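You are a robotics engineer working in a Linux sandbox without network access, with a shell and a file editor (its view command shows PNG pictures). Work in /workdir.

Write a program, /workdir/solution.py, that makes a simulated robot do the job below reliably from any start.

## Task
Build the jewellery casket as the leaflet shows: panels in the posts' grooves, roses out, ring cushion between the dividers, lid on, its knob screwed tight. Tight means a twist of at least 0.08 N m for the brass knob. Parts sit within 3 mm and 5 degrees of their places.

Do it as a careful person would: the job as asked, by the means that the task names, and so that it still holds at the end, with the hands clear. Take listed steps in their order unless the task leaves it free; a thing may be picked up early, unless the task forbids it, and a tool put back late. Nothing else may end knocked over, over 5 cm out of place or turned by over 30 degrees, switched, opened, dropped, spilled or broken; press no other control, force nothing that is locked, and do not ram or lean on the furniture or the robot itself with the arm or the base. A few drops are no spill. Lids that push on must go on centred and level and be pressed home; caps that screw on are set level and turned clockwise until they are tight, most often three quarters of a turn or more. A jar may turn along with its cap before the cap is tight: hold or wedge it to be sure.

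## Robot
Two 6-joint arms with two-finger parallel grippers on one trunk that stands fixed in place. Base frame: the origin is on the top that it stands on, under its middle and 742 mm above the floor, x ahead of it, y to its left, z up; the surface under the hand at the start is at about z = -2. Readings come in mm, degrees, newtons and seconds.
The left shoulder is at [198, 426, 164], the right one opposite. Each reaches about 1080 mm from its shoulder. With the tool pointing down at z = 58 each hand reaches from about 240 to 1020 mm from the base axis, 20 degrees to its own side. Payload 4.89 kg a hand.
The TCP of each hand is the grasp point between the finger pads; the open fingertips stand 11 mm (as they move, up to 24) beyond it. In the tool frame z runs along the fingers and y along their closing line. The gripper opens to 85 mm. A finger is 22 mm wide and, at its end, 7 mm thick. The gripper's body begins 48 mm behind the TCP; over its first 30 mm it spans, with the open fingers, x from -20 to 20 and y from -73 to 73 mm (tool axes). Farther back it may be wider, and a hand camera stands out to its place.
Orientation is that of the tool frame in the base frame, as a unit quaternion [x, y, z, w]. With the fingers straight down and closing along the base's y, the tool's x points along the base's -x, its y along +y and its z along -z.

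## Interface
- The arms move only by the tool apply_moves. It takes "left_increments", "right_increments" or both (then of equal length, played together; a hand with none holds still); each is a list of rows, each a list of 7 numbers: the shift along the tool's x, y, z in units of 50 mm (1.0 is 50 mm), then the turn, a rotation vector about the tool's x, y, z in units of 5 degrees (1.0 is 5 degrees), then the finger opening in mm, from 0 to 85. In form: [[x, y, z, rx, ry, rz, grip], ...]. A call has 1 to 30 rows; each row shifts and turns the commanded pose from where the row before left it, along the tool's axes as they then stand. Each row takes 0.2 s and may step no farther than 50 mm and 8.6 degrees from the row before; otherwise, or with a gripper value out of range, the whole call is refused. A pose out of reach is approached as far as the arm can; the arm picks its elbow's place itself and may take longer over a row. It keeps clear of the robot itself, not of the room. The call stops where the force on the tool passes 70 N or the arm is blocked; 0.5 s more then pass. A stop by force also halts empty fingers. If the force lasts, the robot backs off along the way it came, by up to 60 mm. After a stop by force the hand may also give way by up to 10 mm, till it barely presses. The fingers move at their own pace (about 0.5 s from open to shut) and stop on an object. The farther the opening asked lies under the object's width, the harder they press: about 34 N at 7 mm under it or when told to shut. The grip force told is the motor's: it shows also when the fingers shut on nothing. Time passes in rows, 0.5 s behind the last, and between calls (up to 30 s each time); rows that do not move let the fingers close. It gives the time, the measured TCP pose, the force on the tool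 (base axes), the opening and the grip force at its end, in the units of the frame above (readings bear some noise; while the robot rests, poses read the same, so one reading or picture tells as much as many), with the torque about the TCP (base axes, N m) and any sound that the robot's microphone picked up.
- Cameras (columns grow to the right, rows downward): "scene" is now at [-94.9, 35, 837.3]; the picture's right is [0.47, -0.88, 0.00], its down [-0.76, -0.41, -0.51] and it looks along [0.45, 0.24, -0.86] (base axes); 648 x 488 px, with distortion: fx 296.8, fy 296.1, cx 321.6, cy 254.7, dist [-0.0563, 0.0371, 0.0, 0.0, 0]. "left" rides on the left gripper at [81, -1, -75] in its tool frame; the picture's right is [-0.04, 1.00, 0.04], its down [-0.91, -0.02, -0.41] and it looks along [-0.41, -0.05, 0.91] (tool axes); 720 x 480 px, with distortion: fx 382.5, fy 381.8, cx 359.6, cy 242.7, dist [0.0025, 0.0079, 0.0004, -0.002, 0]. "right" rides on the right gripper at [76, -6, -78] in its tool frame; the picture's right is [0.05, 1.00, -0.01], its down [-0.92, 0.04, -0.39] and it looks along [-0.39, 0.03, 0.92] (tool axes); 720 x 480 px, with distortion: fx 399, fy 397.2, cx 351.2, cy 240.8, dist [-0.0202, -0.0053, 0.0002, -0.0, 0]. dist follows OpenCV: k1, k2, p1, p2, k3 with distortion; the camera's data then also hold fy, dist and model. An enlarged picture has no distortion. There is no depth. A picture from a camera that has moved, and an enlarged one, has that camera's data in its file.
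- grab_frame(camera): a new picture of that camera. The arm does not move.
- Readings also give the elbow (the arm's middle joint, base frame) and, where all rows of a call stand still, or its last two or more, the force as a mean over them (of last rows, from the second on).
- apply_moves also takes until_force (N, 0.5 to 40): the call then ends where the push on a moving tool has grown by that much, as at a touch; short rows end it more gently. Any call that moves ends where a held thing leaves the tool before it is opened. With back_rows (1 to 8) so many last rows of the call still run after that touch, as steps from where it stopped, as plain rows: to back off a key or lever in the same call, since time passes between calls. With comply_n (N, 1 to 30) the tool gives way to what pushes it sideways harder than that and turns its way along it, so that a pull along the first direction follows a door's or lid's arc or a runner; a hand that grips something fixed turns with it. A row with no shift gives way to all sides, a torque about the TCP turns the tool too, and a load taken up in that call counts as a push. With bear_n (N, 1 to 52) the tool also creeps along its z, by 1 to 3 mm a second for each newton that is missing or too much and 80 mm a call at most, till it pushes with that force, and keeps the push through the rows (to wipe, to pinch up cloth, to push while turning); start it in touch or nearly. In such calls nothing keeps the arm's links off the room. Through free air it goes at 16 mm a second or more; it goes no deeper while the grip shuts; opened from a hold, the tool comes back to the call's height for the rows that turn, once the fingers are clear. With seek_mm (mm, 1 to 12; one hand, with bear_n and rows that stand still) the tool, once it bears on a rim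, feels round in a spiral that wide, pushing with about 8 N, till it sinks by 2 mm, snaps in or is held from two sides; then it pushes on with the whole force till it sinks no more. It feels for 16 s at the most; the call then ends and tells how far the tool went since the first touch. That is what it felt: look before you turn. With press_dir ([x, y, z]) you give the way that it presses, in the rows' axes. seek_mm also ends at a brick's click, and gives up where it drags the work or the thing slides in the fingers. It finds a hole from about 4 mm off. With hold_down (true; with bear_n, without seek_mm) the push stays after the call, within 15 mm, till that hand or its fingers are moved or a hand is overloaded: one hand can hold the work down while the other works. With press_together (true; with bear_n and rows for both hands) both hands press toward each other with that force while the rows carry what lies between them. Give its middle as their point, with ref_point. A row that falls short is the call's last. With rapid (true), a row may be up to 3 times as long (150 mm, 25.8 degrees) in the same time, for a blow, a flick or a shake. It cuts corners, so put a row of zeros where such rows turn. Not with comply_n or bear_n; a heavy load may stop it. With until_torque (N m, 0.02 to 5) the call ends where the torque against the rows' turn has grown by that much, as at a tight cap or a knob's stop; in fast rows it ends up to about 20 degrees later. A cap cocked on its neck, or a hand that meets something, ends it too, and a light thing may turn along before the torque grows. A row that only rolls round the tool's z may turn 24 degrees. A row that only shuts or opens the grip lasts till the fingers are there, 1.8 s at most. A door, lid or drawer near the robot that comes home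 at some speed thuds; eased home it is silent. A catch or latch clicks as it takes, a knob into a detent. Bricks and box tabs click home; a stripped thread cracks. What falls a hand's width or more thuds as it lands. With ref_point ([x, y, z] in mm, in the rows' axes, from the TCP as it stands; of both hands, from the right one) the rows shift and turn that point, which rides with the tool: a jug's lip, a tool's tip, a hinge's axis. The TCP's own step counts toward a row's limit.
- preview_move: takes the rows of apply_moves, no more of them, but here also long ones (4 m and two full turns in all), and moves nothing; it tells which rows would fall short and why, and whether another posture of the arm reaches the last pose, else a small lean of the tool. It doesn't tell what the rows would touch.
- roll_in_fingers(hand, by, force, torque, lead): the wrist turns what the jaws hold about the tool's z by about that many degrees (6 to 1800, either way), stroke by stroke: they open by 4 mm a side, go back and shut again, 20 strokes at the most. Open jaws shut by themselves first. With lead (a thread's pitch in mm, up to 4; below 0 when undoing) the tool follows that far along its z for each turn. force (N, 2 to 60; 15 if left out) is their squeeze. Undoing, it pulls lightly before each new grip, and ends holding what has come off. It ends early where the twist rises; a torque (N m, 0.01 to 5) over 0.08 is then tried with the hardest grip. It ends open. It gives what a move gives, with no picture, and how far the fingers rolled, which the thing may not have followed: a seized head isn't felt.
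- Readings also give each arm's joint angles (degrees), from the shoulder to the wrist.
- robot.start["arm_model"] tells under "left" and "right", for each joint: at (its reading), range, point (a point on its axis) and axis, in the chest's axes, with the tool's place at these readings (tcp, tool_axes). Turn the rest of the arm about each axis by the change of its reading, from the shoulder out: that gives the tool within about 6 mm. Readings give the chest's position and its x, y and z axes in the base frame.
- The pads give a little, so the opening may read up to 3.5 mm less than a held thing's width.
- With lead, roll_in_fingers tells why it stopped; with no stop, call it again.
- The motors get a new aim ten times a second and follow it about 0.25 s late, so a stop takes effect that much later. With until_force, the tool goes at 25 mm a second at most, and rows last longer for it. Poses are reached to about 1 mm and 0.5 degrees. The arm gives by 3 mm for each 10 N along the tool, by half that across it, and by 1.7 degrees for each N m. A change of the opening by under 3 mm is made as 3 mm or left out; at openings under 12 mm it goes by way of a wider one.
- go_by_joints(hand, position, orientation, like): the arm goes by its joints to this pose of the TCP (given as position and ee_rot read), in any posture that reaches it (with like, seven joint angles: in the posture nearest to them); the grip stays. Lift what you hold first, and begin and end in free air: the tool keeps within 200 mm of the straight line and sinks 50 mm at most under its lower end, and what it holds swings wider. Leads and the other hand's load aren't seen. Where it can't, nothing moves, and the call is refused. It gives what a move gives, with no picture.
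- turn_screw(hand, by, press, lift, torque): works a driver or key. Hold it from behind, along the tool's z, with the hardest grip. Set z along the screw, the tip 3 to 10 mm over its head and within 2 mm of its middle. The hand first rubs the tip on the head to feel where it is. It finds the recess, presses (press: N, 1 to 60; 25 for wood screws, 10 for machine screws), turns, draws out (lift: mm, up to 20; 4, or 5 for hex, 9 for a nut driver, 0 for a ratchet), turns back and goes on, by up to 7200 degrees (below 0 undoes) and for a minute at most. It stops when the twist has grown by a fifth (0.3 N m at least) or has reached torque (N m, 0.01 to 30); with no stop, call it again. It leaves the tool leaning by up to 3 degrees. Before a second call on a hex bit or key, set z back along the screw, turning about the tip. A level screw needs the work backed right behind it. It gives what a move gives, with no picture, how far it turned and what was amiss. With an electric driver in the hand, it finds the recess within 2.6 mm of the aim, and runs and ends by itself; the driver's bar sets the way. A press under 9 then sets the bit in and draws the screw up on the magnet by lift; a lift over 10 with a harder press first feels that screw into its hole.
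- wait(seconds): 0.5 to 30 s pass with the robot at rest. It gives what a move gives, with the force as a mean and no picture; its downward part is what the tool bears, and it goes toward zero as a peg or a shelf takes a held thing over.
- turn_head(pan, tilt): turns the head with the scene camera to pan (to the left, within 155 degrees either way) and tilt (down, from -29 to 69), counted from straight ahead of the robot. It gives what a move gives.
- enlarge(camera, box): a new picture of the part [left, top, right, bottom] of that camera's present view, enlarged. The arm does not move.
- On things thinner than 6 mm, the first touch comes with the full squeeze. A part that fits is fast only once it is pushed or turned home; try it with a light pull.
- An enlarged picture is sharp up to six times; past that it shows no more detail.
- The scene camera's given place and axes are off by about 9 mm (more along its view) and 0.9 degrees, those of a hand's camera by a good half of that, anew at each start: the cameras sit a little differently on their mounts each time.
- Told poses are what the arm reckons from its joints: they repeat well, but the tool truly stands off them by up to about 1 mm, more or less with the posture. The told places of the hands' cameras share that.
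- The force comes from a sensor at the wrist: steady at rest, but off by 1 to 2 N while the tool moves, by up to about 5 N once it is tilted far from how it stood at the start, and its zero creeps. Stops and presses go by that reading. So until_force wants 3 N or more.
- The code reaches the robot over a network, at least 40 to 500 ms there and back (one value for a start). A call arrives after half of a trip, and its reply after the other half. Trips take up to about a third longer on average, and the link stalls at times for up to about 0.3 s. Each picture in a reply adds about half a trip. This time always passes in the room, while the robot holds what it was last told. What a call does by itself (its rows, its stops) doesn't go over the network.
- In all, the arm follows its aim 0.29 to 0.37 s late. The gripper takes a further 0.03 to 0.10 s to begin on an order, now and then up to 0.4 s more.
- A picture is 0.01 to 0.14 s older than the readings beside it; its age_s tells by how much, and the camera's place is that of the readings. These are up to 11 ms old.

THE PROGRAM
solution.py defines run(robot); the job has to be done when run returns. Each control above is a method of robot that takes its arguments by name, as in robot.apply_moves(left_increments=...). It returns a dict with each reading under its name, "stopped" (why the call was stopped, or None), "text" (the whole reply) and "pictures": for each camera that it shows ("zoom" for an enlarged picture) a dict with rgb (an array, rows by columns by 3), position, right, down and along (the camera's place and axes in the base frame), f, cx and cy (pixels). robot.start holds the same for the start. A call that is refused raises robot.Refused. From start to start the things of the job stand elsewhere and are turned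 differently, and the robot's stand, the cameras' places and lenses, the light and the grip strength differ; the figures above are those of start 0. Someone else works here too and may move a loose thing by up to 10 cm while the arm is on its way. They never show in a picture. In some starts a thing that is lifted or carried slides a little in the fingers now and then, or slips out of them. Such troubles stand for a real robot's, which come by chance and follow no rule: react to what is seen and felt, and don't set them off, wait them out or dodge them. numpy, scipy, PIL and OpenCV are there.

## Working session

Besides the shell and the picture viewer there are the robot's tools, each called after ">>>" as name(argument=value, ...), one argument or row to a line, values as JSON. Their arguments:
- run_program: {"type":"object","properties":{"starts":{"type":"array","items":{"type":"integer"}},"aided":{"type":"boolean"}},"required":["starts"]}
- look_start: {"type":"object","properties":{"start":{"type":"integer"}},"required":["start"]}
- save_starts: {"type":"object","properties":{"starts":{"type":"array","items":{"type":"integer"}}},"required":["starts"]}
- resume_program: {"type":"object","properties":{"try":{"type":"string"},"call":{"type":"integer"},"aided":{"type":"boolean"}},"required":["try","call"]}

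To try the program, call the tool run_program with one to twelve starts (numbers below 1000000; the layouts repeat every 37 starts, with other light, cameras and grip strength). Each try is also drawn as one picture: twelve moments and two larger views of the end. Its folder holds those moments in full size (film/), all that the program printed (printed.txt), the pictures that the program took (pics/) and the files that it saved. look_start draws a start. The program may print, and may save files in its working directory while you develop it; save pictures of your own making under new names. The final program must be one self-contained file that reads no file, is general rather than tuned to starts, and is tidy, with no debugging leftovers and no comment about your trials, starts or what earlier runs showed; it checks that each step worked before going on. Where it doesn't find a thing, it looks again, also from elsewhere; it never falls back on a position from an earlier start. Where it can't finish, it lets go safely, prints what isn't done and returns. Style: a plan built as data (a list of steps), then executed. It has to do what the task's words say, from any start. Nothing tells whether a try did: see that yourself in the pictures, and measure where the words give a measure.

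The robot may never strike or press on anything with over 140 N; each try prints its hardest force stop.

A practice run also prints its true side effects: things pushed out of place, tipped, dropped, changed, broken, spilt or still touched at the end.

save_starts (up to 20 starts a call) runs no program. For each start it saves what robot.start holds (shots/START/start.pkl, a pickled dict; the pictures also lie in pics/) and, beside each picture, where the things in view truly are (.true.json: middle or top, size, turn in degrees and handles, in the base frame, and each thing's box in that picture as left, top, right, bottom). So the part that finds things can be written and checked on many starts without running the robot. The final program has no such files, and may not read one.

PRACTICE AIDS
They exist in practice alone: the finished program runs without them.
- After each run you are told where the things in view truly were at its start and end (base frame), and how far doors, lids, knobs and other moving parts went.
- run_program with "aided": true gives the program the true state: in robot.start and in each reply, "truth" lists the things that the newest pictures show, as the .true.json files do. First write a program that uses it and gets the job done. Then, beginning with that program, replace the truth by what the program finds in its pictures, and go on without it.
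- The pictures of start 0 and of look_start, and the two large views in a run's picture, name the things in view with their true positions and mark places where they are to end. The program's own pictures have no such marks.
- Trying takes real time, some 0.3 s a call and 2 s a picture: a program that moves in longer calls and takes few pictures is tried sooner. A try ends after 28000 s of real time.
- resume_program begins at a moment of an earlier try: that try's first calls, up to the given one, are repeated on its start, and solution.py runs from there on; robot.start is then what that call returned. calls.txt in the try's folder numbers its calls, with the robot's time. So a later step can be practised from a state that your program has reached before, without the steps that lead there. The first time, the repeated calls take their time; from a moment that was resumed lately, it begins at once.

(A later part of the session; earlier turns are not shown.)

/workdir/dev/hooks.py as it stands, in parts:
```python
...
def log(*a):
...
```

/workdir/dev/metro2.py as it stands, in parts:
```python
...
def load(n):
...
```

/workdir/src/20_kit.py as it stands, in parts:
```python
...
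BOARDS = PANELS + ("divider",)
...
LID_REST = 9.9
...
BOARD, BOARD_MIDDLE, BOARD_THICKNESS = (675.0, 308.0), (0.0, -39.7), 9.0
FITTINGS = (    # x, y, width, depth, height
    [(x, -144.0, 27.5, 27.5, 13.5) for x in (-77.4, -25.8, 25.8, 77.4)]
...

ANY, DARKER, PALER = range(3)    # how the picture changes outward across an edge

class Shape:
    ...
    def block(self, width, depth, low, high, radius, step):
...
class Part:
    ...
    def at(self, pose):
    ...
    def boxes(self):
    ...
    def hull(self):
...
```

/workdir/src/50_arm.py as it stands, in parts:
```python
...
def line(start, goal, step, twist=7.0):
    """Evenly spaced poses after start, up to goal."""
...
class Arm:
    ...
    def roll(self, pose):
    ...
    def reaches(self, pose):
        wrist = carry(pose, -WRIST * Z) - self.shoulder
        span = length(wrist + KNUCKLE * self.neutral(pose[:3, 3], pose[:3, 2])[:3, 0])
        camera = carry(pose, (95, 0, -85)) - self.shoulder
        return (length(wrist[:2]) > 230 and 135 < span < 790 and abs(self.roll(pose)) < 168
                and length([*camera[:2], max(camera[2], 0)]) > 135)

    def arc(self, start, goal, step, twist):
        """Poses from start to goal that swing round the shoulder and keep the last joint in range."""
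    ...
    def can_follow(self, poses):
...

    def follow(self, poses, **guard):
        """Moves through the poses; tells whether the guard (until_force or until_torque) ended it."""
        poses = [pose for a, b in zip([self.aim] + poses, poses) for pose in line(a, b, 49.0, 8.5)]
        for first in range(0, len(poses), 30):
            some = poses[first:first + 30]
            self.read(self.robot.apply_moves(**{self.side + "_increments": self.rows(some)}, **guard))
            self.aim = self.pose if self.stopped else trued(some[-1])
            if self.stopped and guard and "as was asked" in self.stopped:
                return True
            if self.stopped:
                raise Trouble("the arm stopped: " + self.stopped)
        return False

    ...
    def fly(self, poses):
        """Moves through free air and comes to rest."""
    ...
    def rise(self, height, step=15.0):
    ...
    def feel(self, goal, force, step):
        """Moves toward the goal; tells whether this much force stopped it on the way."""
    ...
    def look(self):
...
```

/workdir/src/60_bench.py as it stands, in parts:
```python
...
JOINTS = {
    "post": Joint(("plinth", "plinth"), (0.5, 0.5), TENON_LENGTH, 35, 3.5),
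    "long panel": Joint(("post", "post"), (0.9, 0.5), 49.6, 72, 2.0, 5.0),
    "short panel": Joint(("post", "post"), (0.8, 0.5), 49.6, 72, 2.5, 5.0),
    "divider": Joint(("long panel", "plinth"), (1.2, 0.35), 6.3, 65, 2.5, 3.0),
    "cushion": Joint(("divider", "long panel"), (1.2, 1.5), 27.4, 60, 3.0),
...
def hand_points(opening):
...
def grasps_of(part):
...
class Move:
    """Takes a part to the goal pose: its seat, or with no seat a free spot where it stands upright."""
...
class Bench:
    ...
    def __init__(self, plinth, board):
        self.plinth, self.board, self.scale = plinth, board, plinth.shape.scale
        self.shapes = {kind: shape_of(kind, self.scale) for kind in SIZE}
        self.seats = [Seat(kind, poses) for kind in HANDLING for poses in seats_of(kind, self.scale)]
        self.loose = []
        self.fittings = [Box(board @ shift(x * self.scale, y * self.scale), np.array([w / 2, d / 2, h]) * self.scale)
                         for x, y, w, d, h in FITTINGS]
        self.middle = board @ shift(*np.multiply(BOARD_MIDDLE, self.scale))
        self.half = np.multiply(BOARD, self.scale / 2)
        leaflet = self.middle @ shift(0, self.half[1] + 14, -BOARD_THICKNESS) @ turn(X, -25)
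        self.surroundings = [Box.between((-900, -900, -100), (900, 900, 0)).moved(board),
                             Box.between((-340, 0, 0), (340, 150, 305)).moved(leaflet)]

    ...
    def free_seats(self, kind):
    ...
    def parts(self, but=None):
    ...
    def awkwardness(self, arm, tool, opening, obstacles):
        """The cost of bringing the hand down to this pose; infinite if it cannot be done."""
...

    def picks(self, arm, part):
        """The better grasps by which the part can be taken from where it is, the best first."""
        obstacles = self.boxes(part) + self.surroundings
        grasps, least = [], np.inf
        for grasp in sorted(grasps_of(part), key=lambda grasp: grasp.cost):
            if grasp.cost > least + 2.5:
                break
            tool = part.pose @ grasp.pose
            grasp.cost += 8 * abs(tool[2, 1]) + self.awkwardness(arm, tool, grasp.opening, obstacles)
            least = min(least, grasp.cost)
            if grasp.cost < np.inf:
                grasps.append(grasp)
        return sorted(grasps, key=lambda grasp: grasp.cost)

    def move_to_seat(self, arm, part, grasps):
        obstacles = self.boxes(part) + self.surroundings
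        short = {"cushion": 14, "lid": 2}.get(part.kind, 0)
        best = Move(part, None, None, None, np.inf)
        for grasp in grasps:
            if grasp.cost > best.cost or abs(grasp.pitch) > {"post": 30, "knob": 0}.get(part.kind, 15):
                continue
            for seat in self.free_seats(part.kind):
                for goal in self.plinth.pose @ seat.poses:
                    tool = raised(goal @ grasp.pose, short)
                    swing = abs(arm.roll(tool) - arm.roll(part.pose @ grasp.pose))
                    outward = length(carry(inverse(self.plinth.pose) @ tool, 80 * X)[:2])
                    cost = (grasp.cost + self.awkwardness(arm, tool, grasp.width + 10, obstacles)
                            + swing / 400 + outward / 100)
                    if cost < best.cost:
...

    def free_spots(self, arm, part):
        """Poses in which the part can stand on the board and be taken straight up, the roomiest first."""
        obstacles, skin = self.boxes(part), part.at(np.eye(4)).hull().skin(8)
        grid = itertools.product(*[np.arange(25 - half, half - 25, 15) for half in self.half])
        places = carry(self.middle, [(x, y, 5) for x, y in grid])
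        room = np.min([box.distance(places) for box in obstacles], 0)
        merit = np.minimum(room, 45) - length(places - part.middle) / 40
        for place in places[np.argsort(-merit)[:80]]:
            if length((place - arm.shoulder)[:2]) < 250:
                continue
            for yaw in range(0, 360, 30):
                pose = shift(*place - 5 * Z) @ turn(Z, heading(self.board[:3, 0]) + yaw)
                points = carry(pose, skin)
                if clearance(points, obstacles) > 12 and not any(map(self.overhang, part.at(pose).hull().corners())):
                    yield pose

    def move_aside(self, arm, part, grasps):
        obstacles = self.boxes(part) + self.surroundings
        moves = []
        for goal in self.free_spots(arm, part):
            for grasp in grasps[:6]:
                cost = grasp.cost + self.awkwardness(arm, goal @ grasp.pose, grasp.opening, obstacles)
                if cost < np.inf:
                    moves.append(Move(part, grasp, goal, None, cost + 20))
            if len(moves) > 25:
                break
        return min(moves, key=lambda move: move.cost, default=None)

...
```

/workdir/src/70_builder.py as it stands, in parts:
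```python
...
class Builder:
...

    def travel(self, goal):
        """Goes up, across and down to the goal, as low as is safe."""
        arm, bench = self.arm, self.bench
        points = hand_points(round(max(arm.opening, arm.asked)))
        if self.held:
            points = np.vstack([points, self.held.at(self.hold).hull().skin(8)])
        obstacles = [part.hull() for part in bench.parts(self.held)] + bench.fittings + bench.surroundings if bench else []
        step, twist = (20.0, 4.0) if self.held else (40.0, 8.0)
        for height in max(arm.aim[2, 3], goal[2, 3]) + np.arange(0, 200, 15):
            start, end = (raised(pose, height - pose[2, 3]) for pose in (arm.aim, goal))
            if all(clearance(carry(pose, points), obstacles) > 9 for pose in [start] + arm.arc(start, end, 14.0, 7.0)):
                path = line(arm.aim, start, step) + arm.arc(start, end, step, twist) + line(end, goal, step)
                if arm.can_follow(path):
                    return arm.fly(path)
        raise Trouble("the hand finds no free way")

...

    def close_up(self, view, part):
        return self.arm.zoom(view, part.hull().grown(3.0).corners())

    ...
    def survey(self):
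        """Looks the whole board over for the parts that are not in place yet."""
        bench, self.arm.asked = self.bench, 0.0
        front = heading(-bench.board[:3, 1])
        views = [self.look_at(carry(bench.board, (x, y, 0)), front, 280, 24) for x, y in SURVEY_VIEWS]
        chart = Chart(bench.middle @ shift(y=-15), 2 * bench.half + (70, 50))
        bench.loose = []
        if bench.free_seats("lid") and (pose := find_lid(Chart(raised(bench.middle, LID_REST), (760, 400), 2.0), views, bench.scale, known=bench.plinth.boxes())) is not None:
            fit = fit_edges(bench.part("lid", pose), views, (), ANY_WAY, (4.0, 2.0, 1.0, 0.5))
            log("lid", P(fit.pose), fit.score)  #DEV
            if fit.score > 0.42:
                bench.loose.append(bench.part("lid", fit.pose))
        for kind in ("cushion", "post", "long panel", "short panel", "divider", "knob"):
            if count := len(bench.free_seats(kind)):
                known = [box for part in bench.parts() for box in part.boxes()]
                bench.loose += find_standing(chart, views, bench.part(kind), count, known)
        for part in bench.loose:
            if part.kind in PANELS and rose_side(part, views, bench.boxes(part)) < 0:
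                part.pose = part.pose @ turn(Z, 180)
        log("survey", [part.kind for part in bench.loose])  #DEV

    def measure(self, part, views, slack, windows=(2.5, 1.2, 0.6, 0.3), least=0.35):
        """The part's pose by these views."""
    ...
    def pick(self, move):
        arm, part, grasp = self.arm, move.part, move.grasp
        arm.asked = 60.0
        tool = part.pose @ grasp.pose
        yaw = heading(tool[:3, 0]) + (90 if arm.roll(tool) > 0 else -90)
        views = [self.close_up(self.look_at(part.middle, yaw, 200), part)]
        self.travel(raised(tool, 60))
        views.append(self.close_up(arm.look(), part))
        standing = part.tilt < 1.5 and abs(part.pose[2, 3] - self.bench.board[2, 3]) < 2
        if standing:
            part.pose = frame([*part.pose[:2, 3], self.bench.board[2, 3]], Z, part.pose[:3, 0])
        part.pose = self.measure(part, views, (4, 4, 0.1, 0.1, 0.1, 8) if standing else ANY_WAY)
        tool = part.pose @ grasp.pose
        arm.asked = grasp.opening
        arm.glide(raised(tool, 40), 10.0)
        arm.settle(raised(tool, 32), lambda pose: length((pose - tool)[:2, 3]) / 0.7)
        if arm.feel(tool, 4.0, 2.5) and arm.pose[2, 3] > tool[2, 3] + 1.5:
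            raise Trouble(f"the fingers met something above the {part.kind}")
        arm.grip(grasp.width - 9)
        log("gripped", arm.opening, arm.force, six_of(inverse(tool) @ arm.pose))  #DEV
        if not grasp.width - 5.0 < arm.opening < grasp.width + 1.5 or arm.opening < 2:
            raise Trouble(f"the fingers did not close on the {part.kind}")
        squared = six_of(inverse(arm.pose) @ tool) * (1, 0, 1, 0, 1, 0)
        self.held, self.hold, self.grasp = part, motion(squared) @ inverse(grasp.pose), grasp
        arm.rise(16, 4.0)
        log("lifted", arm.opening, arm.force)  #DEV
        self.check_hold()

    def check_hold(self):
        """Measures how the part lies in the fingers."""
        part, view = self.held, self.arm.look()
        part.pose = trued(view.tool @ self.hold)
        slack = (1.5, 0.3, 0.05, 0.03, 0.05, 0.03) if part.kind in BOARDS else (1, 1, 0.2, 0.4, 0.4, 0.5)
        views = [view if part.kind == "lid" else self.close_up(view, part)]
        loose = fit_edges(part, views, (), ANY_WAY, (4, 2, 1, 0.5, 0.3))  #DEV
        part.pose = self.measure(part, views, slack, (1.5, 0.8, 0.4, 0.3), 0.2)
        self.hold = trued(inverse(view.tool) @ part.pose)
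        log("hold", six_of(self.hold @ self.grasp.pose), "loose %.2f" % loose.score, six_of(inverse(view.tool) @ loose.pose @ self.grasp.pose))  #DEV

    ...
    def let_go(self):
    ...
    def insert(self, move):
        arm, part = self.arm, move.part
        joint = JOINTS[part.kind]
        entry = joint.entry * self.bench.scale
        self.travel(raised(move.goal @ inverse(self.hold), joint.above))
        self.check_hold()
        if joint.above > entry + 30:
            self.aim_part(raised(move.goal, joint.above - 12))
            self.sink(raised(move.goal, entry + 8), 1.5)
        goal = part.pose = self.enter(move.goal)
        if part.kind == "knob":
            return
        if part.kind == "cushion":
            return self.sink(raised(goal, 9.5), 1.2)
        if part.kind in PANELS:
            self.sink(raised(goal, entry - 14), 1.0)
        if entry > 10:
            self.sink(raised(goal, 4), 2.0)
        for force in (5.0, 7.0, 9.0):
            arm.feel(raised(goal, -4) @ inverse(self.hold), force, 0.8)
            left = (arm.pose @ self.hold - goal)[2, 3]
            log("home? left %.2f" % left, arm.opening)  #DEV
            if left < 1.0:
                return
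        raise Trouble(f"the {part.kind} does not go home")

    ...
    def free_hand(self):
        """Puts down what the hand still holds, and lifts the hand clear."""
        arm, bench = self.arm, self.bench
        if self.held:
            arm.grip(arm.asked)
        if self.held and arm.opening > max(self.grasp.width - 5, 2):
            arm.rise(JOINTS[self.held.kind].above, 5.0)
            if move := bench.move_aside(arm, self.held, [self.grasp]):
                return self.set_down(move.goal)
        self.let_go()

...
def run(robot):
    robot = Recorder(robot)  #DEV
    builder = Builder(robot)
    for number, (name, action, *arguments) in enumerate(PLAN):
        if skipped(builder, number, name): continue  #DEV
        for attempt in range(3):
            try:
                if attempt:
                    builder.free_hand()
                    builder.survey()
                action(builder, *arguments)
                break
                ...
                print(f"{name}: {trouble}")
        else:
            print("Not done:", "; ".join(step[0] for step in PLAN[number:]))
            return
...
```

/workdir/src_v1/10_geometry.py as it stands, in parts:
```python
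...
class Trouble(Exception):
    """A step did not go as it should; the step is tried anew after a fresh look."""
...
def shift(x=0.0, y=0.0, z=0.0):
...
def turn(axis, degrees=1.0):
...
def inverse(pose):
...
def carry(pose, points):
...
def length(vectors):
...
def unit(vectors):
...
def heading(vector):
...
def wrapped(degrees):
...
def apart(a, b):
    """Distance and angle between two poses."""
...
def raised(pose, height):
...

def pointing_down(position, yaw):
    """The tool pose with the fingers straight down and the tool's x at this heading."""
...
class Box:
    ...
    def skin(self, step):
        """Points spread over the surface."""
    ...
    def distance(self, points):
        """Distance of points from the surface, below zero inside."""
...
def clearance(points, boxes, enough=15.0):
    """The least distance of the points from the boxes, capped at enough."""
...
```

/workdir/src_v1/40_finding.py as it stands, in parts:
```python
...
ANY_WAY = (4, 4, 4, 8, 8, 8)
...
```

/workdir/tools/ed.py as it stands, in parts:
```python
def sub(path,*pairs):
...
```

View /workdir/view/b.png

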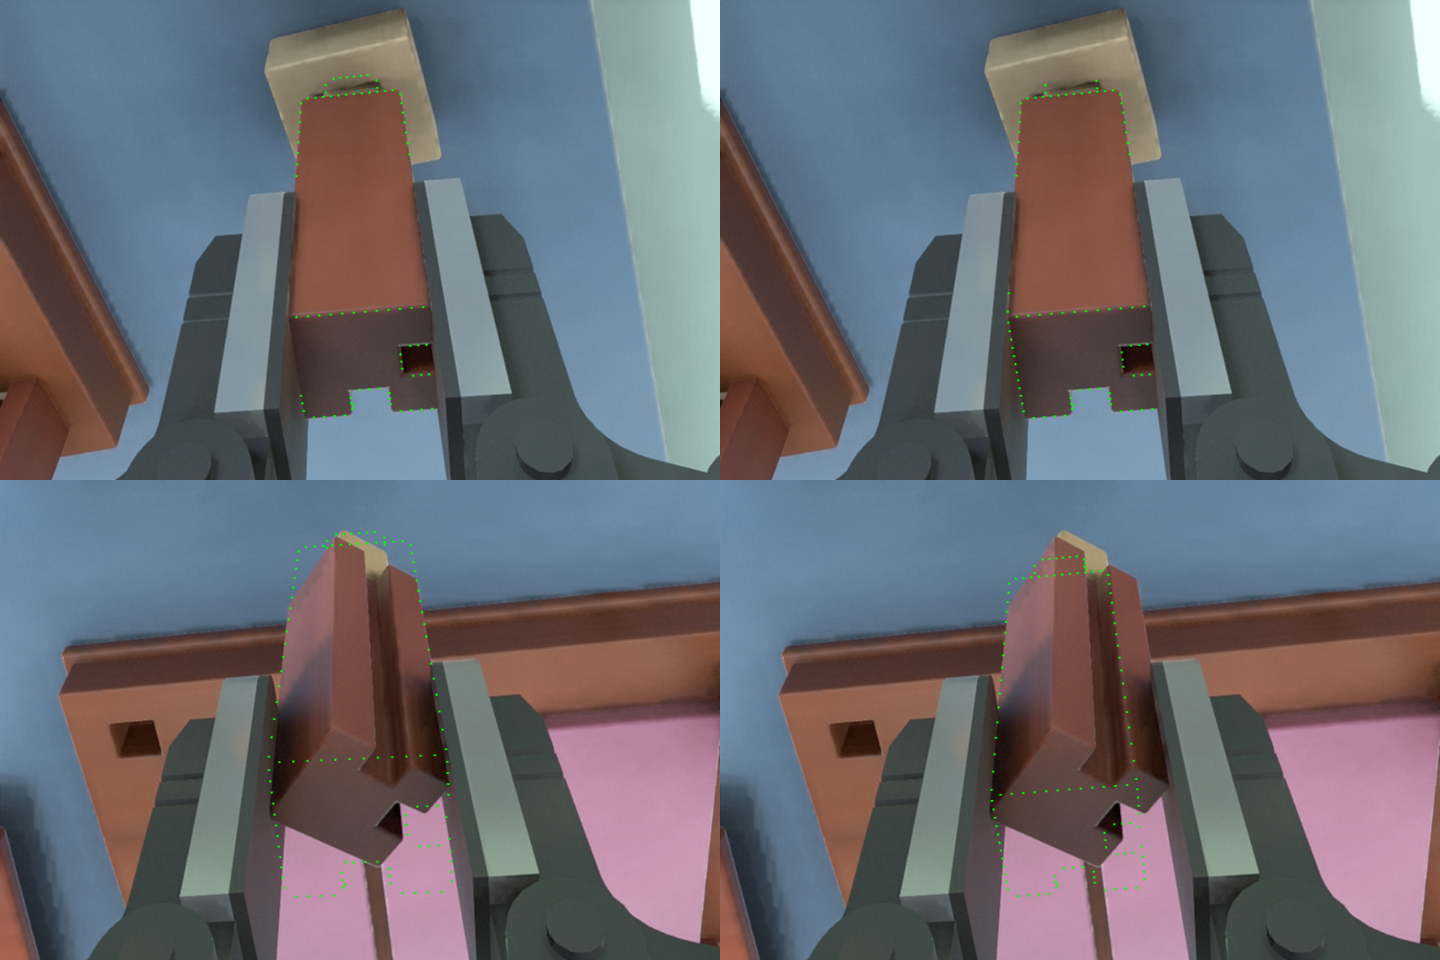

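```bash
cd /workdir && python tools/calls.py 010_start4 151 156; python tools/calls.py 010_start4 157 157 700;python tools/calls.py 010_start2 556 557; python tools/calls.py 010_start2 558 558 500; python - <<'EOF'
import pickle,numpy as np
s=pickle.load(open('/workdir/shots/0/start.pkl','rb'))
for k,v in s['arm_model']['left'].items(): print(k,np.round(v,2).tolist())
EOF
```

```text
151 apply 16 t196 [249.7, 348.4, 125.7] [-30 -44   0 147  89  85  20] [0.3, 1.4, -0.1] 60.0 
154 apply 5 t198 [249.4, 348.2, 104.9] [-30 -42   0 149  93  85  20] [0.4, 1.3, -0.1] 32.9 
155 apply 4 t200 [249.3, 348.3, 97.4] [-28 -40   0 150  96  86  23] [0.6, 0.9, -0.5] 32.9 
156 apply 4 t200 [249.4, 348.3, 97.4] [-28 -40   0 150  96  86  23] [0.6, 1.1, -0.1] 32.9 
157 apply 13 t204 [249.4, 348.3, 97.4] [-28 -40   0 150  96  86  23] [0.7, 1.4, -0.1] 32.9 
    time: 203.8
left_position: [249.4, 348.3, 97.4]
left_ee_rot: [-0.431, 0.893, -0.045, -0.12]
left_ft_force: [0.7, 1.4, -0.1]
left_moment: [-0.24, 0.08, 0.03]
left_gripper_width: 32.9
left_finger_force: 0.2
left_joint angles: [-28.4, -40.3, 0.0, 150.1, 95.7, 85.5, 22.7]
left_elbow: [-179.0, 282.8, 488.1]
right_position: [459.6, -419.8, 419.6]
right_ee_rot: [0.17, 0.985, 0.0, 0.0]
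right_ft_force: [0.5, -0.5, 0.7]
right_moment: [0.08, 0.08, 0.01]
right_gripper_width: 85.2
right_finger_force: 0.1
right_joint angles: [-19.6, -14.4, 0.0, 91.8, 77.3, 90.0, 0.0]
right_elbow: [-37.0, -378.0, 576.0]
left joints allow a turn about the tool's z of: [0.0, -30.0]
chest position: [-0.0, -0.2, 164.1]
chest a
556 apply 5 t833 [192.6, 255.8, 89.3] [ 13 -38   0 151 106  91  -7] [-0.2, 0.4, -0.6] 48.8 
557 apply 4 t834 [192.9, 255.9, 80.7] [ 13 -36   0 152 108  91  -8] [-0.7, 0.3, -0.5] 48.8 
558 apply 13 t838 [193.1, 255.9, 67.9] [ 13 -34   0 154 112  91  -7] [-0.3, 0.4, -0.3] 48.8 
    time: 837.8
left_position: [193.1, 255.9, 67.9]
left_ee_rot: [0.173, 0.983, 0.014, -0.067]
left_ft_force: [-0.3, 0.4, -0.3]
left_moment: [-0.05, 0.0, 0.03]
left_gripper_width: 48.8
left_finger_force: 0.1
left_joint angles: [13.3, -34.5, 0.0, 154.0, 111.8, 91.1, -6.7]
left_elbow: [-176.0, 468.0, 513.8]
right_position: [459.5, -420.2, 420.0]
right_ee_rot: [0.169, 0.986, 0.0, 0.0]
right_ft_force: [0.5, -0.4, -0.3]
right_moment: [0.06, 0.09, 0.01]
right_gripper_width: 85.2
right_finger_force: 0.1
ri
at [-92.67, -13.75, 0.0, 106.86, 93.17, 89.94, -92.72]
range [[-170.0, 170.0], [-95.0, 112.0], [0.0, 0.0], [2.0, 164.0], [-66.0, 273.0], [-170.0, 170.0], [-175.0, 175.0]]
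point [[60.0, 420.0, 0.0], [197.9, 426.4, 0.0], [197.9, 426.4, 0.0], [71.7, 319.4, 412.9], [53.5, 710.4, 391.6], [180.3, 716.3, 391.6], [175.8, 816.3, 291.7]]
axis [[0.0, 0.0, -1.0], [-1.0, -0.05, 0.0], [0.0, 0.0, 0.0], [-1.0, -0.05, 0.0], [1.0, 0.05, 0.0], [-0.05, 1.0, 0.0], [-0.0, -0.0, 1.0]]Traceback (most recent call last):
  File "<stdin>", line 3, in <module>
    return _wrapfunc(a, 'round', decimals=decimals, out=out)
    return _wrapit(obj, method, *args, **kwds)
    result = getattr(arr, method)(*args, **kwds)
numpy._core._exceptions._UFuncOutputCastingError: Cannot cast ufunc 'multiply' output from dtype('float64') to dtype('bool') with casting rule 'same_kind'
```

```bash
cd /workdir && for s in 3 5 8; do echo "#### $s"; grep -m1 -B24 "TROUBLE" runs/010_start$s/log.txt | grep -v "lifted\|opened\|settle" | cut -c1-150 ; done; echo "#### 6"; grep -B12 "TROUBLE" runs/010_start6/log.txt | grep -v "lifted\|opened\|settle" | cut -c1-150
```

```text
#### 3
[264 388] ==== STEP 5 long panel
[264 388] MOVE long panel (583.0 423.5 7.3 yaw 46.1 tilt 0.3) pitch 0 cost 1.2 (377.6 322.1 23.1 yaw 45.7 tilt 0.0) True
[274 397] measure post 0.84 0.83 [-0.19 -0.08  0.02  0.06  0.    0.35] (430.2 375.7 10.6 yaw -134.2 tilt 0.1)
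[274 397] measure post 0.97 0.97 [-0.16  0.26 -0.    0.02  0.    0.17] (325.0 269.1 11.2 yaw -44.6 tilt 0.1)
[274 397] fitting 0.313 0.207 -0.368 [ 0.15  0.48  0.46  0.15 -0.24  0.66  0.66 -0.24]
[282 408] measure long panel 0.77 0.63 [ 0.1  -0.51  0.28 -0.22 -0.04  0.04] (583.4 423.2 6.1 yaw 46.1 tilt 0.2)
[285 416] feel 30.8 of 31.8 False 4.0 [ 0.1 -0.4  0.3] [-0.06 -0.04 -0.02] [ 0.07 -0.42  0.04 -0.02]
[286 418] gripped 3.5 [-0.6  0.4  0.3] [ 0.06 -0.28 -0.91 -0.22  0.04  0.09]
[289 420] measure long panel 0.88 0.88 [-0.16  0.51 -0.   -0.    0.    0.01] (582.7 423.0 22.6 yaw 46.2 tilt 0.1)
[289 420] hold [ 0.1   0.51  0.91  0.   -0.04 -0.01] loose 0.85 [ 4.96  0.65 -1.41  0.77 -1.77 -0.19]
[293 425] measure long panel 0.85 0.85 [-0.17 -0.02 -0.    0.   -0.    0.  ] (377.7 322.0 94.7 yaw 45.2 tilt 0.4)
[293 425] hold [ 0.27  0.49  0.92  0.   -0.04 -0.01] loose 0.90 [ 4.56  0.5   0.43  0.2  -3.01 -0.06]
[295 434] feel 10.9 of 11.1 False 2.0 [ 0.5 -0.2  0.1] [-0.06  0.02 -0.03] [ 0.52 -0.14 -0.09  0.06]
[295 434] PECK [0. 0.] [0. 0.] False [69.45 -0.24 -7.87] [-70.33  -0.09  -3.09]
[296 437] feel 8.8 of 8.5 False 3.0 [0.4 0.1 0.2] [-0.04  0.01 -0.02] [ 0.03 -0.13 -0.06 -0.45]
[297 441] feel 28.5 of 28.6 False 3.0 [-0.1  0.   0.1] [ 0.   -0.03 -0.  ] [-0.39 -0.28 -0.03 -0.2 ]
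[298 444] feel 3.9 of 8.1 True 5.0 [0.2 0.  0.1] [-0.05 -0.01 -0.02] [-0.25 -0.13 -0.13  0.32]
[298 444] home? left 0.16 3.5
[308 456] measure long panel 0.92 0.89 [-0.63 -1.39 -4.46  0.13  0.57 -0.4 ] (378.2 321.0 18.7 yaw 45.0 tilt 0.6)
[308 456] INSPECT long panel [-0.32 -1.18 -4.46  0.13  0.57 -0.77]
[308 456] TROUBLE the long panel does not sit right
#### 5
[266 383] ==== STEP 5 long panel
[266 383] MOVE long panel (656.3 399.6 6.4 yaw -138.6 tilt 0.1) pitch 0 cost 3.0 (481.8 274.1 23.2 yaw -138.4 tilt 0.0) True
[276 394] measure post 0.97 0.97 [-0.36  0.69 -0.    0.01 -0.    0.42] (426.0 225.8 10.5 yaw 41.3 tilt 0.1)
[276 394] measure post 0.89 0.86 [ 0.45  0.07  0.01 -0.06  0.03  0.7 ] (537.7 324.7 11.0 yaw 131.9 tilt 0.1)
[276 394] fitting -0.698 -0.691 -0.088 [-0.64 -0.76 -0.74 -0.65 -0.8  -0.58 -0.58 -0.8 ]
[284 405] measure long panel 0.80 0.68 [-0.07 -0.18  0.1  -0.15  0.05 -0.01] (656.2 399.8 6.2 yaw -138.6 tilt 0.2)
[287 412] feel 31.1 of 31.8 False 4.0 [-0.3  0.5  0.2] [0.08 0.04 0.  ] [-0.28 -0.3   0.05  0.04]
[288 414] gripped 3.7 [-0.3  0.1  0.3] [-0.28 -0.3  -0.28  0.15  0.05  0.26]
[291 416] measure long panel 0.82 0.82 [ 0.59 -0.5  -0.    0.01 -0.01  0.02] (655.8 399.6 22.3 yaw -138.9 tilt 0.1)
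[291 416] hold [ 0.86  0.5   0.28  0.01 -0.05 -0.02] loose 0.91 [ 2.58  1.23 -9.37  1.69 -0.48 -0.07]
[295 422] measure long panel 0.93 0.93 [ 0.06  0.01 -0.    0.01 -0.01  0.02] (481.8 275.7 94.8 yaw -138.4 tilt 0.1)
[295 422] hold [ 0.91  0.5   0.29  0.01 -0.04 -0.04] loose 0.93 [ 2.54  1.34 -9.59 -0.31 -0.49 -0.05]
[301 437] feel 10.7 of 10.8 False 2.0 [0.2 0.  0.4] [-0.03  0.03 -0.01] [-0.4  -0.75  0.19  0.  ]
[301 437] PECK [0. 0.] [0. 0.] False [69.18  0.54 -7.88] [-69.67   0.54  -3.35]
[302 440] feel 8.3 of 8.4 False 3.0 [ 0.1 -0.1  0.2] [-0.01  0.03 -0.  ] [ 0.4   0.01 -0.   -0.  ]
[303 444] feel 28.3 of 28.6 False 3.0 [0.1 0.1 0. ] [-0.01  0.04  0.01] [ 0.48  0.21 -0.   -0.  ]
[304 446] feel 4.8 of 8.3 True 5.0 [-0.1 -0.4  1.1] [-0.04  0.07  0.01] [ 0.41  0.15 -0.04 -0.  ]
[304 446] home? left -0.46 3.7
[314 458] measure long panel 0.95 0.94 [ 0.9  -0.38 -5.33 -2.71  0.18  0.08] (481.0 274.8 17.9 yaw -138.4 tilt 2.7)
[314 458] INSPECT long panel [ 0.2  -1.07 -5.33 -2.71  0.18 -0.01]
[314 458] TROUBLE the long panel does not sit right
#### 8
[264 327] ==== STEP 5 long panel
[264 327] MOVE long panel (533.4 320.8 7.5 yaw -135.4 tilt 0.2) pitch 0 cost 1.3 (382.2 186.4 24.4 yaw -138.6 tilt 0.0) True
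[274 336] measure post 0.93 0.93 [-0.17 -0.19  0.    0.03 -0.04  0.1 ] (327.0 138.1 11.9 yaw 41.6 tilt 0.4)
[274 336] measure post 0.61 0.58 [ 0.71 -1.22  0.01 -0.   -0.11 -1.63] (440.3 235.1 10.5 yaw 129.6 tilt 2.0)
[274 336] fitting -1.273 -0.081 0.222 [-0.58 -1.91 -2.02 -0.57  0.19 -0.35 -0.35  0.19]
[282 344] measure long panel 0.84 0.75 [ 0.04  0.16  0.25 -0.04  0.02  0.04] (533.5 320.7 7.7 yaw -135.3 tilt 0.0)
[285 351] feel 30.8 of 31.6 False 4.0 [0.2 0.  1. ] [0.02 0.04 0.03] [ 0.04  0.28  0.13 -0.26]
[286 353] gripped 3.6 [0.4 0.1 0.4] [ 0.04  0.28 -0.77 -0.    0.13  0.25]
[289 354] measure long panel 0.95 0.95 [ 0.85 -0.1  -0.   -0.    0.   -0.01] (533.3 320.2 23.8 yaw -135.6 tilt 0.1)
[289 354] hold [ 0.81  0.1   0.77 -0.   -0.13  0.01] loose 0.90 [ 3.45  0.47 -8.19  0.9  -3.    0.21]
[293 359] measure long panel 0.93 0.93 [-0.05 -0.12  0.   -0.01 -0.    0.  ] (383.1 187.7 96.4 yaw -138.7 tilt 0.2)
[293 359] hold [ 0.75  0.21  0.77 -0.01 -0.13  0.01] loose 0.86 [ 4.41  0.85 -8.21  1.16 -0.86 -0.1 ]
[297 370] feel 10.1 of 10.3 False 2.0 [0.  0.  0.2] [ 0.03  0.04 -0.  ] [ 0.22  0.35 -0.23  0.01]
[297 370] PECK [0. 0.] [0. 0.] False [68.7  -0.58 -8.29] [-68.62  -0.56  -2.74]
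[298 372] feel 8.3 of 8.5 False 3.0 [0.2 0.4 0.3] [ 0.06  0.08 -0.  ] [-0.76  0.58 -0.09  0.  ]
[299 376] feel 28.3 of 28.2 False 3.0 [-0.6 -0.2  0.1] [0.07 0.04 0.03] [-0.48  0.56  0.45  0.  ]
[300 379] feel 4.1 of 7.9 True 5.0 [-0.3 -0.5  0.9] [0.02 0.01 0.03] [-0.75 -0.63 -0.02  0.  ]
[300 379] home? left -0.16 3.6
[310 390] measure long panel 0.84 0.83 [-1.19 -0.73  3.48 -1.5   0.97  0.32] (383.5 188.7 27.9 yaw -138.1 tilt 1.8)
[310 390] INSPECT long panel [-2.46 -0.82  3.48 -1.5   0.97  0.54]
[310 390] TROUBLE the long panel does not sit right
#### 6
[122 143] measure post 0.88 0.88 [ 0.13  0.    0.06 -0.03  0.09  0.12] (417.3 355.3 43.6 yaw -129.3 tilt 0.4)
[122 143] hold [ 0.36 -0.39 -0.8  -0.53 -0.17 -0.08] loose 0.81 [ 0.73 -0.18 -1.16  0.03 -0.35  1.52]
[128 154] feel 5.9 of 5.7 False 3.5 [ 0.6  0.5 -0.1] [-0.01  0.03  0.01] [ 0.11  0.27 -0.19  0.  ]
[128 154] PECK [0. 0.] [0. 0.] False [-0.1   0.26 -3.37]
[129 155] feel 5.6 of 5.4 False 3.0 [ 0.3  0.7 -0.2] [ 0.05  0.09 -0.01] [ 0.02 -0.31 -0.03  0.  ]
[130 157] feel 2.7 of 7.8 True 5.0 [ 0.2  0.8 -0.3] [ 0.07  0.09 -0.  ] [ 0.09 -0.14 -0.03  0.  ]
[130 157] home? left 1.07 17.6
[131 159] feel 0.0 of 5.1 True 7.0 [ 0.2  0.9 -0.2] [ 0.05  0.11 -0.  ] [ 0.02 -0.21 -0.03  0.  ]
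[131 159] home? left 1.07 17.6
[132 160] feel 0.0 of 5.1 True 9.0 [-0.3  0.5  0.4] [ 0.08  0.03 -0.01] [ 0.02 -0.21 -0.03  0.  ]
[132 160] home? left 1.07 17.6
[132 160] TROUBLE the post does not go home
--
[303 370] measure post 0.87 0.87 [ 0.   -0.06  0.07 -0.21  0.08 -0.16] (495.2 291.3 43.3 yaw 140.5 tilt 0.5)
[303 370] hold [-0.15  0.15 -0.19  0.29  0.25  0.21] loose 0.88 [ 0.58  0.29 -0.63  0.41 -0.29 -0.38]
[307 378] feel 5.0 of 5.5 False 3.5 [-0.5  0.   0.2] [ 0.06 -0.06 -0.02] [-0.16 -0.37  0.04 -0.02]
[307 378] PECK [0. 0.] [0. 0.] False [-0.25 -0.11 -2.74]
[308 380] feel 6.9 of 6.0 False 3.0 [ 0.  -0.3 -0.3] [-0.03 -0.07 -0.02] [ 0.04 -0.15  0.04 -0.02]
[309 382] feel 2.0 of 7.1 True 5.0 [0.2 0.3 0.1] [ 0.02  0.04 -0.01] [-0.24 -0.43  0.04 -0.02]
[309 382] home? left 1.11 17.6
[310 384] feel -0.3 of 5.1 True 7.0 [-0.1  0.8  0.3] [ 0.08  0.02 -0.01] [-0.33  0.42 -0.38 -0.02]
[310 384] home? left 1.41 17.6
[311 385] feel 0.0 of 5.4 True 9.0 [0.2 0.2 0.4] [ 0.05  0.02 -0.  ] [-0.65  0.03  0.14 -0.02]
[311 385] home? left 1.40 17.6
[311 385] TROUBLE the post does not go home
--
[409 501] ==== STEP 6 post
[409 501] MOVE post (346.5 411.1 4.2 yaw 51.0 tilt 0.4) pitch 0 cost 1.9 (318.5 234.3 8.6 yaw -39.2 tilt 0.0) True
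[417 508] measure plinth 0.84 0.60 [-0.24  0.2  -0.    0.01 -0.01 -0.02] (407.3 262.6 3.4 yaw -129.3 tilt 0.0)
[417 508] fitting 0.0 -0.0 -0.0 [-0.  0.  0. -0. -0. -0. -0. -0.]
[425 515] measure post 0.85 0.79 [ 0.48 -0.2   0.28 -0.03 -0.06 -0.42] (346.9 411.4 3.7 yaw 50.6 tilt 0.1)
[428 522] feel 31.3 of 31.5 False 4.0 [0.  1.  0.1] [ 0.08  0.11 -0.01] [ 0.41 -0.37  0.01 -0.26]
[429 524] gripped 17.6 [0.1 0.5 0.4] [ 0.41 -0.37 -0.28 -0.14  0.01 -0.26]
[432 526] measure post 0.92 0.92 [-0.3  -0.13  0.01 -0.07 -0.22 -0.05] (347.0 411.4 20.0 yaw 50.7 tilt 0.3)
[432 526] hold [ 0.13 -0.06  0.26  0.07 -0.23  0.05] loose 0.91 [ 0.38 -0.02  0.04  0.2  -0.39  0.35]
[434 529] STOPPED stopped in row 12 (left hand): the held thing left the tool; the commanded pose is now the measured one
[434 529] TROUBLE the arm stopped: stopped in row 12 (left hand): the held thing left the tool; the commanded pose is now the measured one
```

```bash
cd /workdir && cat > /tmp/e.py <<'EOF'
import sys;sys.path.insert(0,'/workdir/tools')
from ed import *
sub('src/10_geometry.py','''def pointing_down(''','''def twisted(pose, pivot, degrees):
    """The pose turned about the upright line through the pivot."""
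    return shift(*pivot) @ turn(Z, degrees) @ shift(*-pivot) @ pose


def pointing_down(''')
block('src/20_kit.py','FITTINGS = (','ANY, DARKER','''HOLDERS = [(x, -144.0) for x in (-77.4, -25.8, 25.8, 77.4)]
SLOTS = [(x, -154.2 + 45.75 * n) for x in (-260.2, -196.9) for n in range(6)]
FITTINGS = (    # x, y, width, depth, height
    [(x, y, 27.5, 27.5, 13.5) for x, y in HOLDERS]
    + [(x, y + side, 11.5, 9.0, 10.0) for x, y in SLOTS for side in (-6.8, 6.8)]
    + [(x, 29.0, 8.0, 79.0, LID_REST) for x in (175.0, 274.0)])

''')
sub('src/50_arm.py','> 230 and','> 215 and','max(camera[2], 0)]) > 135','max(camera[2], 0)]) > 150','''    def follow(self''','''    def can_reach(self, pose):
        """Whether the robot itself finds that the hand can come down to this pose, and a little past it."""
        start, end = (raised(each, 250 - each[2, 3]) for each in (self.aim, pose))
        past = shift(*3 * unit(self.shoulder[:2] - pose[:2, 3]), -4) @ pose
        return self.can_follow([start] + self.arc(start, end, 100.0, 25.0) + line(end, past, 40.0))

    def follow(self''')
sub('src/60_bench.py','''        self.middle = board''','''        self.holds = carry(board, [(x * self.scale, y * self.scale, 5) for x, y in HOLDERS + SLOTS])
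        self.middle = board''')
block('src/60_bench.py','    def picks(','    def free_spots(','''    def picks(self, arm, part):
        """The better grasps by which the part can be taken from where it is, the best first."""
        obstacles = self.boxes(part) + self.surroundings
        grasps, least = [], np.inf
        for grasp in sorted(grasps_of(part), key=lambda grasp: grasp.cost):
            if grasp.cost > least + 2.5:
                break
            tool = part.pose @ grasp.pose
            grasp.cost += 8 * abs(tool[2, 1]) + self.awkwardness(arm, tool, grasp.opening, obstacles)
            if grasp.cost < np.inf and (grasp.cost >= least or arm.can_reach(tool)):
                least = min(least, grasp.cost)
                grasps.append(grasp)
        return sorted(grasps, key=lambda grasp: grasp.cost)

    def moves_to_seat(self, arm, part, grasps):
        obstacles = self.boxes(part) + self.surroundings
        short = {"cushion": 14, "lid": 2}.get(part.kind, 0)
        steepest = {"post": 30, "knob": 0}.get(part.kind, 15)
        for grasp in [grasp for grasp in grasps if abs(grasp.pitch) <= steepest][:24]:
            for seat in self.free_seats(part.kind):
                for goal in self.plinth.pose @ seat.poses:
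                    tool = raised(goal @ grasp.pose, short)
                    swing = abs(arm.roll(tool) - arm.roll(part.pose @ grasp.pose))
                    outward = length(carry(inverse(self.plinth.pose) @ tool, 80 * X)[:2])
                    cost = self.awkwardness(arm, tool, grasp.width + 10, obstacles)
                    yield Move(part, grasp, goal, seat, grasp.cost + cost + swing / 400 + outward / 100)

''')
block('src/60_bench.py','    def move_aside(',None,'''    def moves_aside(self, arm, part, grasps):
        obstacles = self.boxes(part) + self.surroundings
        moves = (Move(part, grasp, goal, None,
                      grasp.cost + self.awkwardness(arm, goal @ grasp.pose, grasp.opening, obstacles))
                 for goal in self.free_spots(arm, part) for grasp in grasps[:6])
        return itertools.islice((move for move in moves if move.cost < np.inf), 25)

    def plan(self, arm, parts):
        """The best move of one of these parts: to a seat, or else to where it can be gripped anew."""
        picks = [(part, grasps) for part in parts if (grasps := self.picks(arm, part))]
        for planner in (self.moves_to_seat, self.moves_aside):
            if move := best_of(arm, [move for part, grasps in picks for move in planner(arm, part, grasps)]):
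                return move
        raise Trouble("there is no room to grip the " + parts[0].kind)


def best_of(arm, moves):
    """The cheapest of the moves that the arm can make, or None."""
    for move in sorted(moves, key=lambda move: move.cost)[:40]:
        ends = (pose @ move.grasp.pose for pose in (move.part.pose, move.goal))
        if move.cost < np.inf and all(map(arm.can_reach, ends)):
            return move
    return None
''')
block('src/70_builder.py','    def travel(','    def close_up(','''    def way_to(self, goal):
        """A path up, across and down to the goal, as low as is safe; None if there is none."""
        arm, bench = self.arm, self.bench
        points = hand_points(round(max(arm.opening, arm.asked)))
        if self.held:
            points = np.vstack([points, self.held.at(self.hold).hull().skin(8)])
        obstacles = [part.hull() for part in bench.parts(self.held)] + bench.fittings + bench.surroundings if bench else []
        step, twist = (20.0, 4.0) if self.held else (40.0, 8.0)
        for height in max(arm.aim[2, 3], goal[2, 3]) + np.arange(0, 200, 15):
            start, end = (raised(pose, height - pose[2, 3]) for pose in (arm.aim, goal))
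            if all(clearance(carry(pose, points), obstacles) > 9 for pose in [start] + arm.arc(start, end, 14.0, 7.0)):
                path = line(arm.aim, start, step) + arm.arc(start, end, step, twist) + line(end, goal, step)
                if arm.can_follow(path):
                    return path
        return None

    def travel(self, goal):
        if not (path := self.way_to(goal)):
            raise Trouble("the hand finds no free way")
        self.arm.fly(path)

    def look_at(self, point, yaw, distance, pitch=0.0, roll=0.0):
        """A picture of the point from about this side and distance."""
        arm = self.arm
        tool = pointing_down((0, 0, 0), yaw) @ turn(Y, pitch) @ turn(X, roll)
        outward = unit(np.cross(Z, point - arm.shoulder))
        obstacles = self.bench.boxes() + self.bench.surroundings if self.bench else []
        for farther, lean, swing in itertools.product((0, 50, 100), (0, 10, 20), (0, 25, -25)):
            leaning = turn(outward, lean) @ turn(Z, swing) @ tool
            pose = shift(*point - carry(leaning @ arm.lens.mount, Z * (distance + farther))) @ leaning
            free = arm.reaches(pose) and clearance(carry(pose, hand_points(round(arm.asked))), obstacles) > 12
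            if free and (path := self.way_to(pose)):
                arm.fly(path)
                return arm.look()
        raise Trouble("the camera cannot be brought there")

''')
sub('src/70_builder.py','''        arm.rise(16, 4.0)
        log("lifted", arm.opening, arm.force)  #DEV
        self.check_hold()
''','''        self.lift()
        self.check_hold()

    def lift(self):
        """Draws the held part up; if it is wedged askew in its holder, it is turned straight first."""
        arm, bench, part = self.arm, self.bench, self.held
        holds = bench.holds[part.hull().distance(bench.holds) < 0.5]
        askew = wrapped(4 * (heading(bench.board[:3, 0]) - heading(part.pose[:3, 0]))) / 4
        pivot = holds.mean(0) if len(holds) else part.middle
        start = twisted(arm.pose, pivot, askew if len(holds) and 1.5 < abs(askew) < 15 else 0)
        for wiggle in (0, 3, -3, 6, -6):
            pose = twisted(start, pivot, wiggle)
            if apart(pose, arm.pose)[1] > 1:
                arm.feel(pose, 8.0, 3.0)
            if not arm.feel(raised(pose, 16), 5.0, 2.0):
                return
        self.let_go()
        raise Trouble(f"the {part.kind} is stuck")
''','(1.5, 0.8, 0.4, 0.3), 0.2)\n        self.hold','(1.5, 0.8, 0.4, 0.3), 0.5 if part.kind in BOARDS + ("post",) else 0.2)\n        self.hold',
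'left < 1.0','left < 2.0',
'''        front = heading(-bench.board[:3, 1])
        yaws = sorted((front + 45, front - 45), key=lambda yaw: abs(wrapped(yaw - heading(self.arm.pose[:3, 0]))))
        views = [self.close_up(self.look_at(part.middle, yaw, 215, 10), part) for yaw in yaws]
        part.pose = self.measure(part, views, ANY_WAY, least=0.3)
''','''        yaw = heading(self.arm.pose[:3, 0])
        views = [self.close_up(self.look_at(part.middle, yaw, 210, 5, roll), part) for roll in (20, -20)]
        part.pose = self.measure(part, views, (3, 3, 0.3, 2, 1, 4), least=0.3)
''','''            arm.rise(JOINTS[self.held.kind].above, 5.0)
            if move := bench.move_aside(arm, self.held, [self.grasp]):
''','''            stuck = arm.feel(raised(arm.pose, JOINTS[self.held.kind].above), 6.0, 2.5)
            self.held.pose = arm.pose @ self.hold
            if not stuck and (move := best_of(arm, bench.moves_aside(arm, self.held, [self.grasp]))):
''','''            print("Not done:"''','''            builder.free_hand()
            print("Not done:"''')
EOF
python /tmp/e.py && python tools/build.py
```

```text
1727 lines
```

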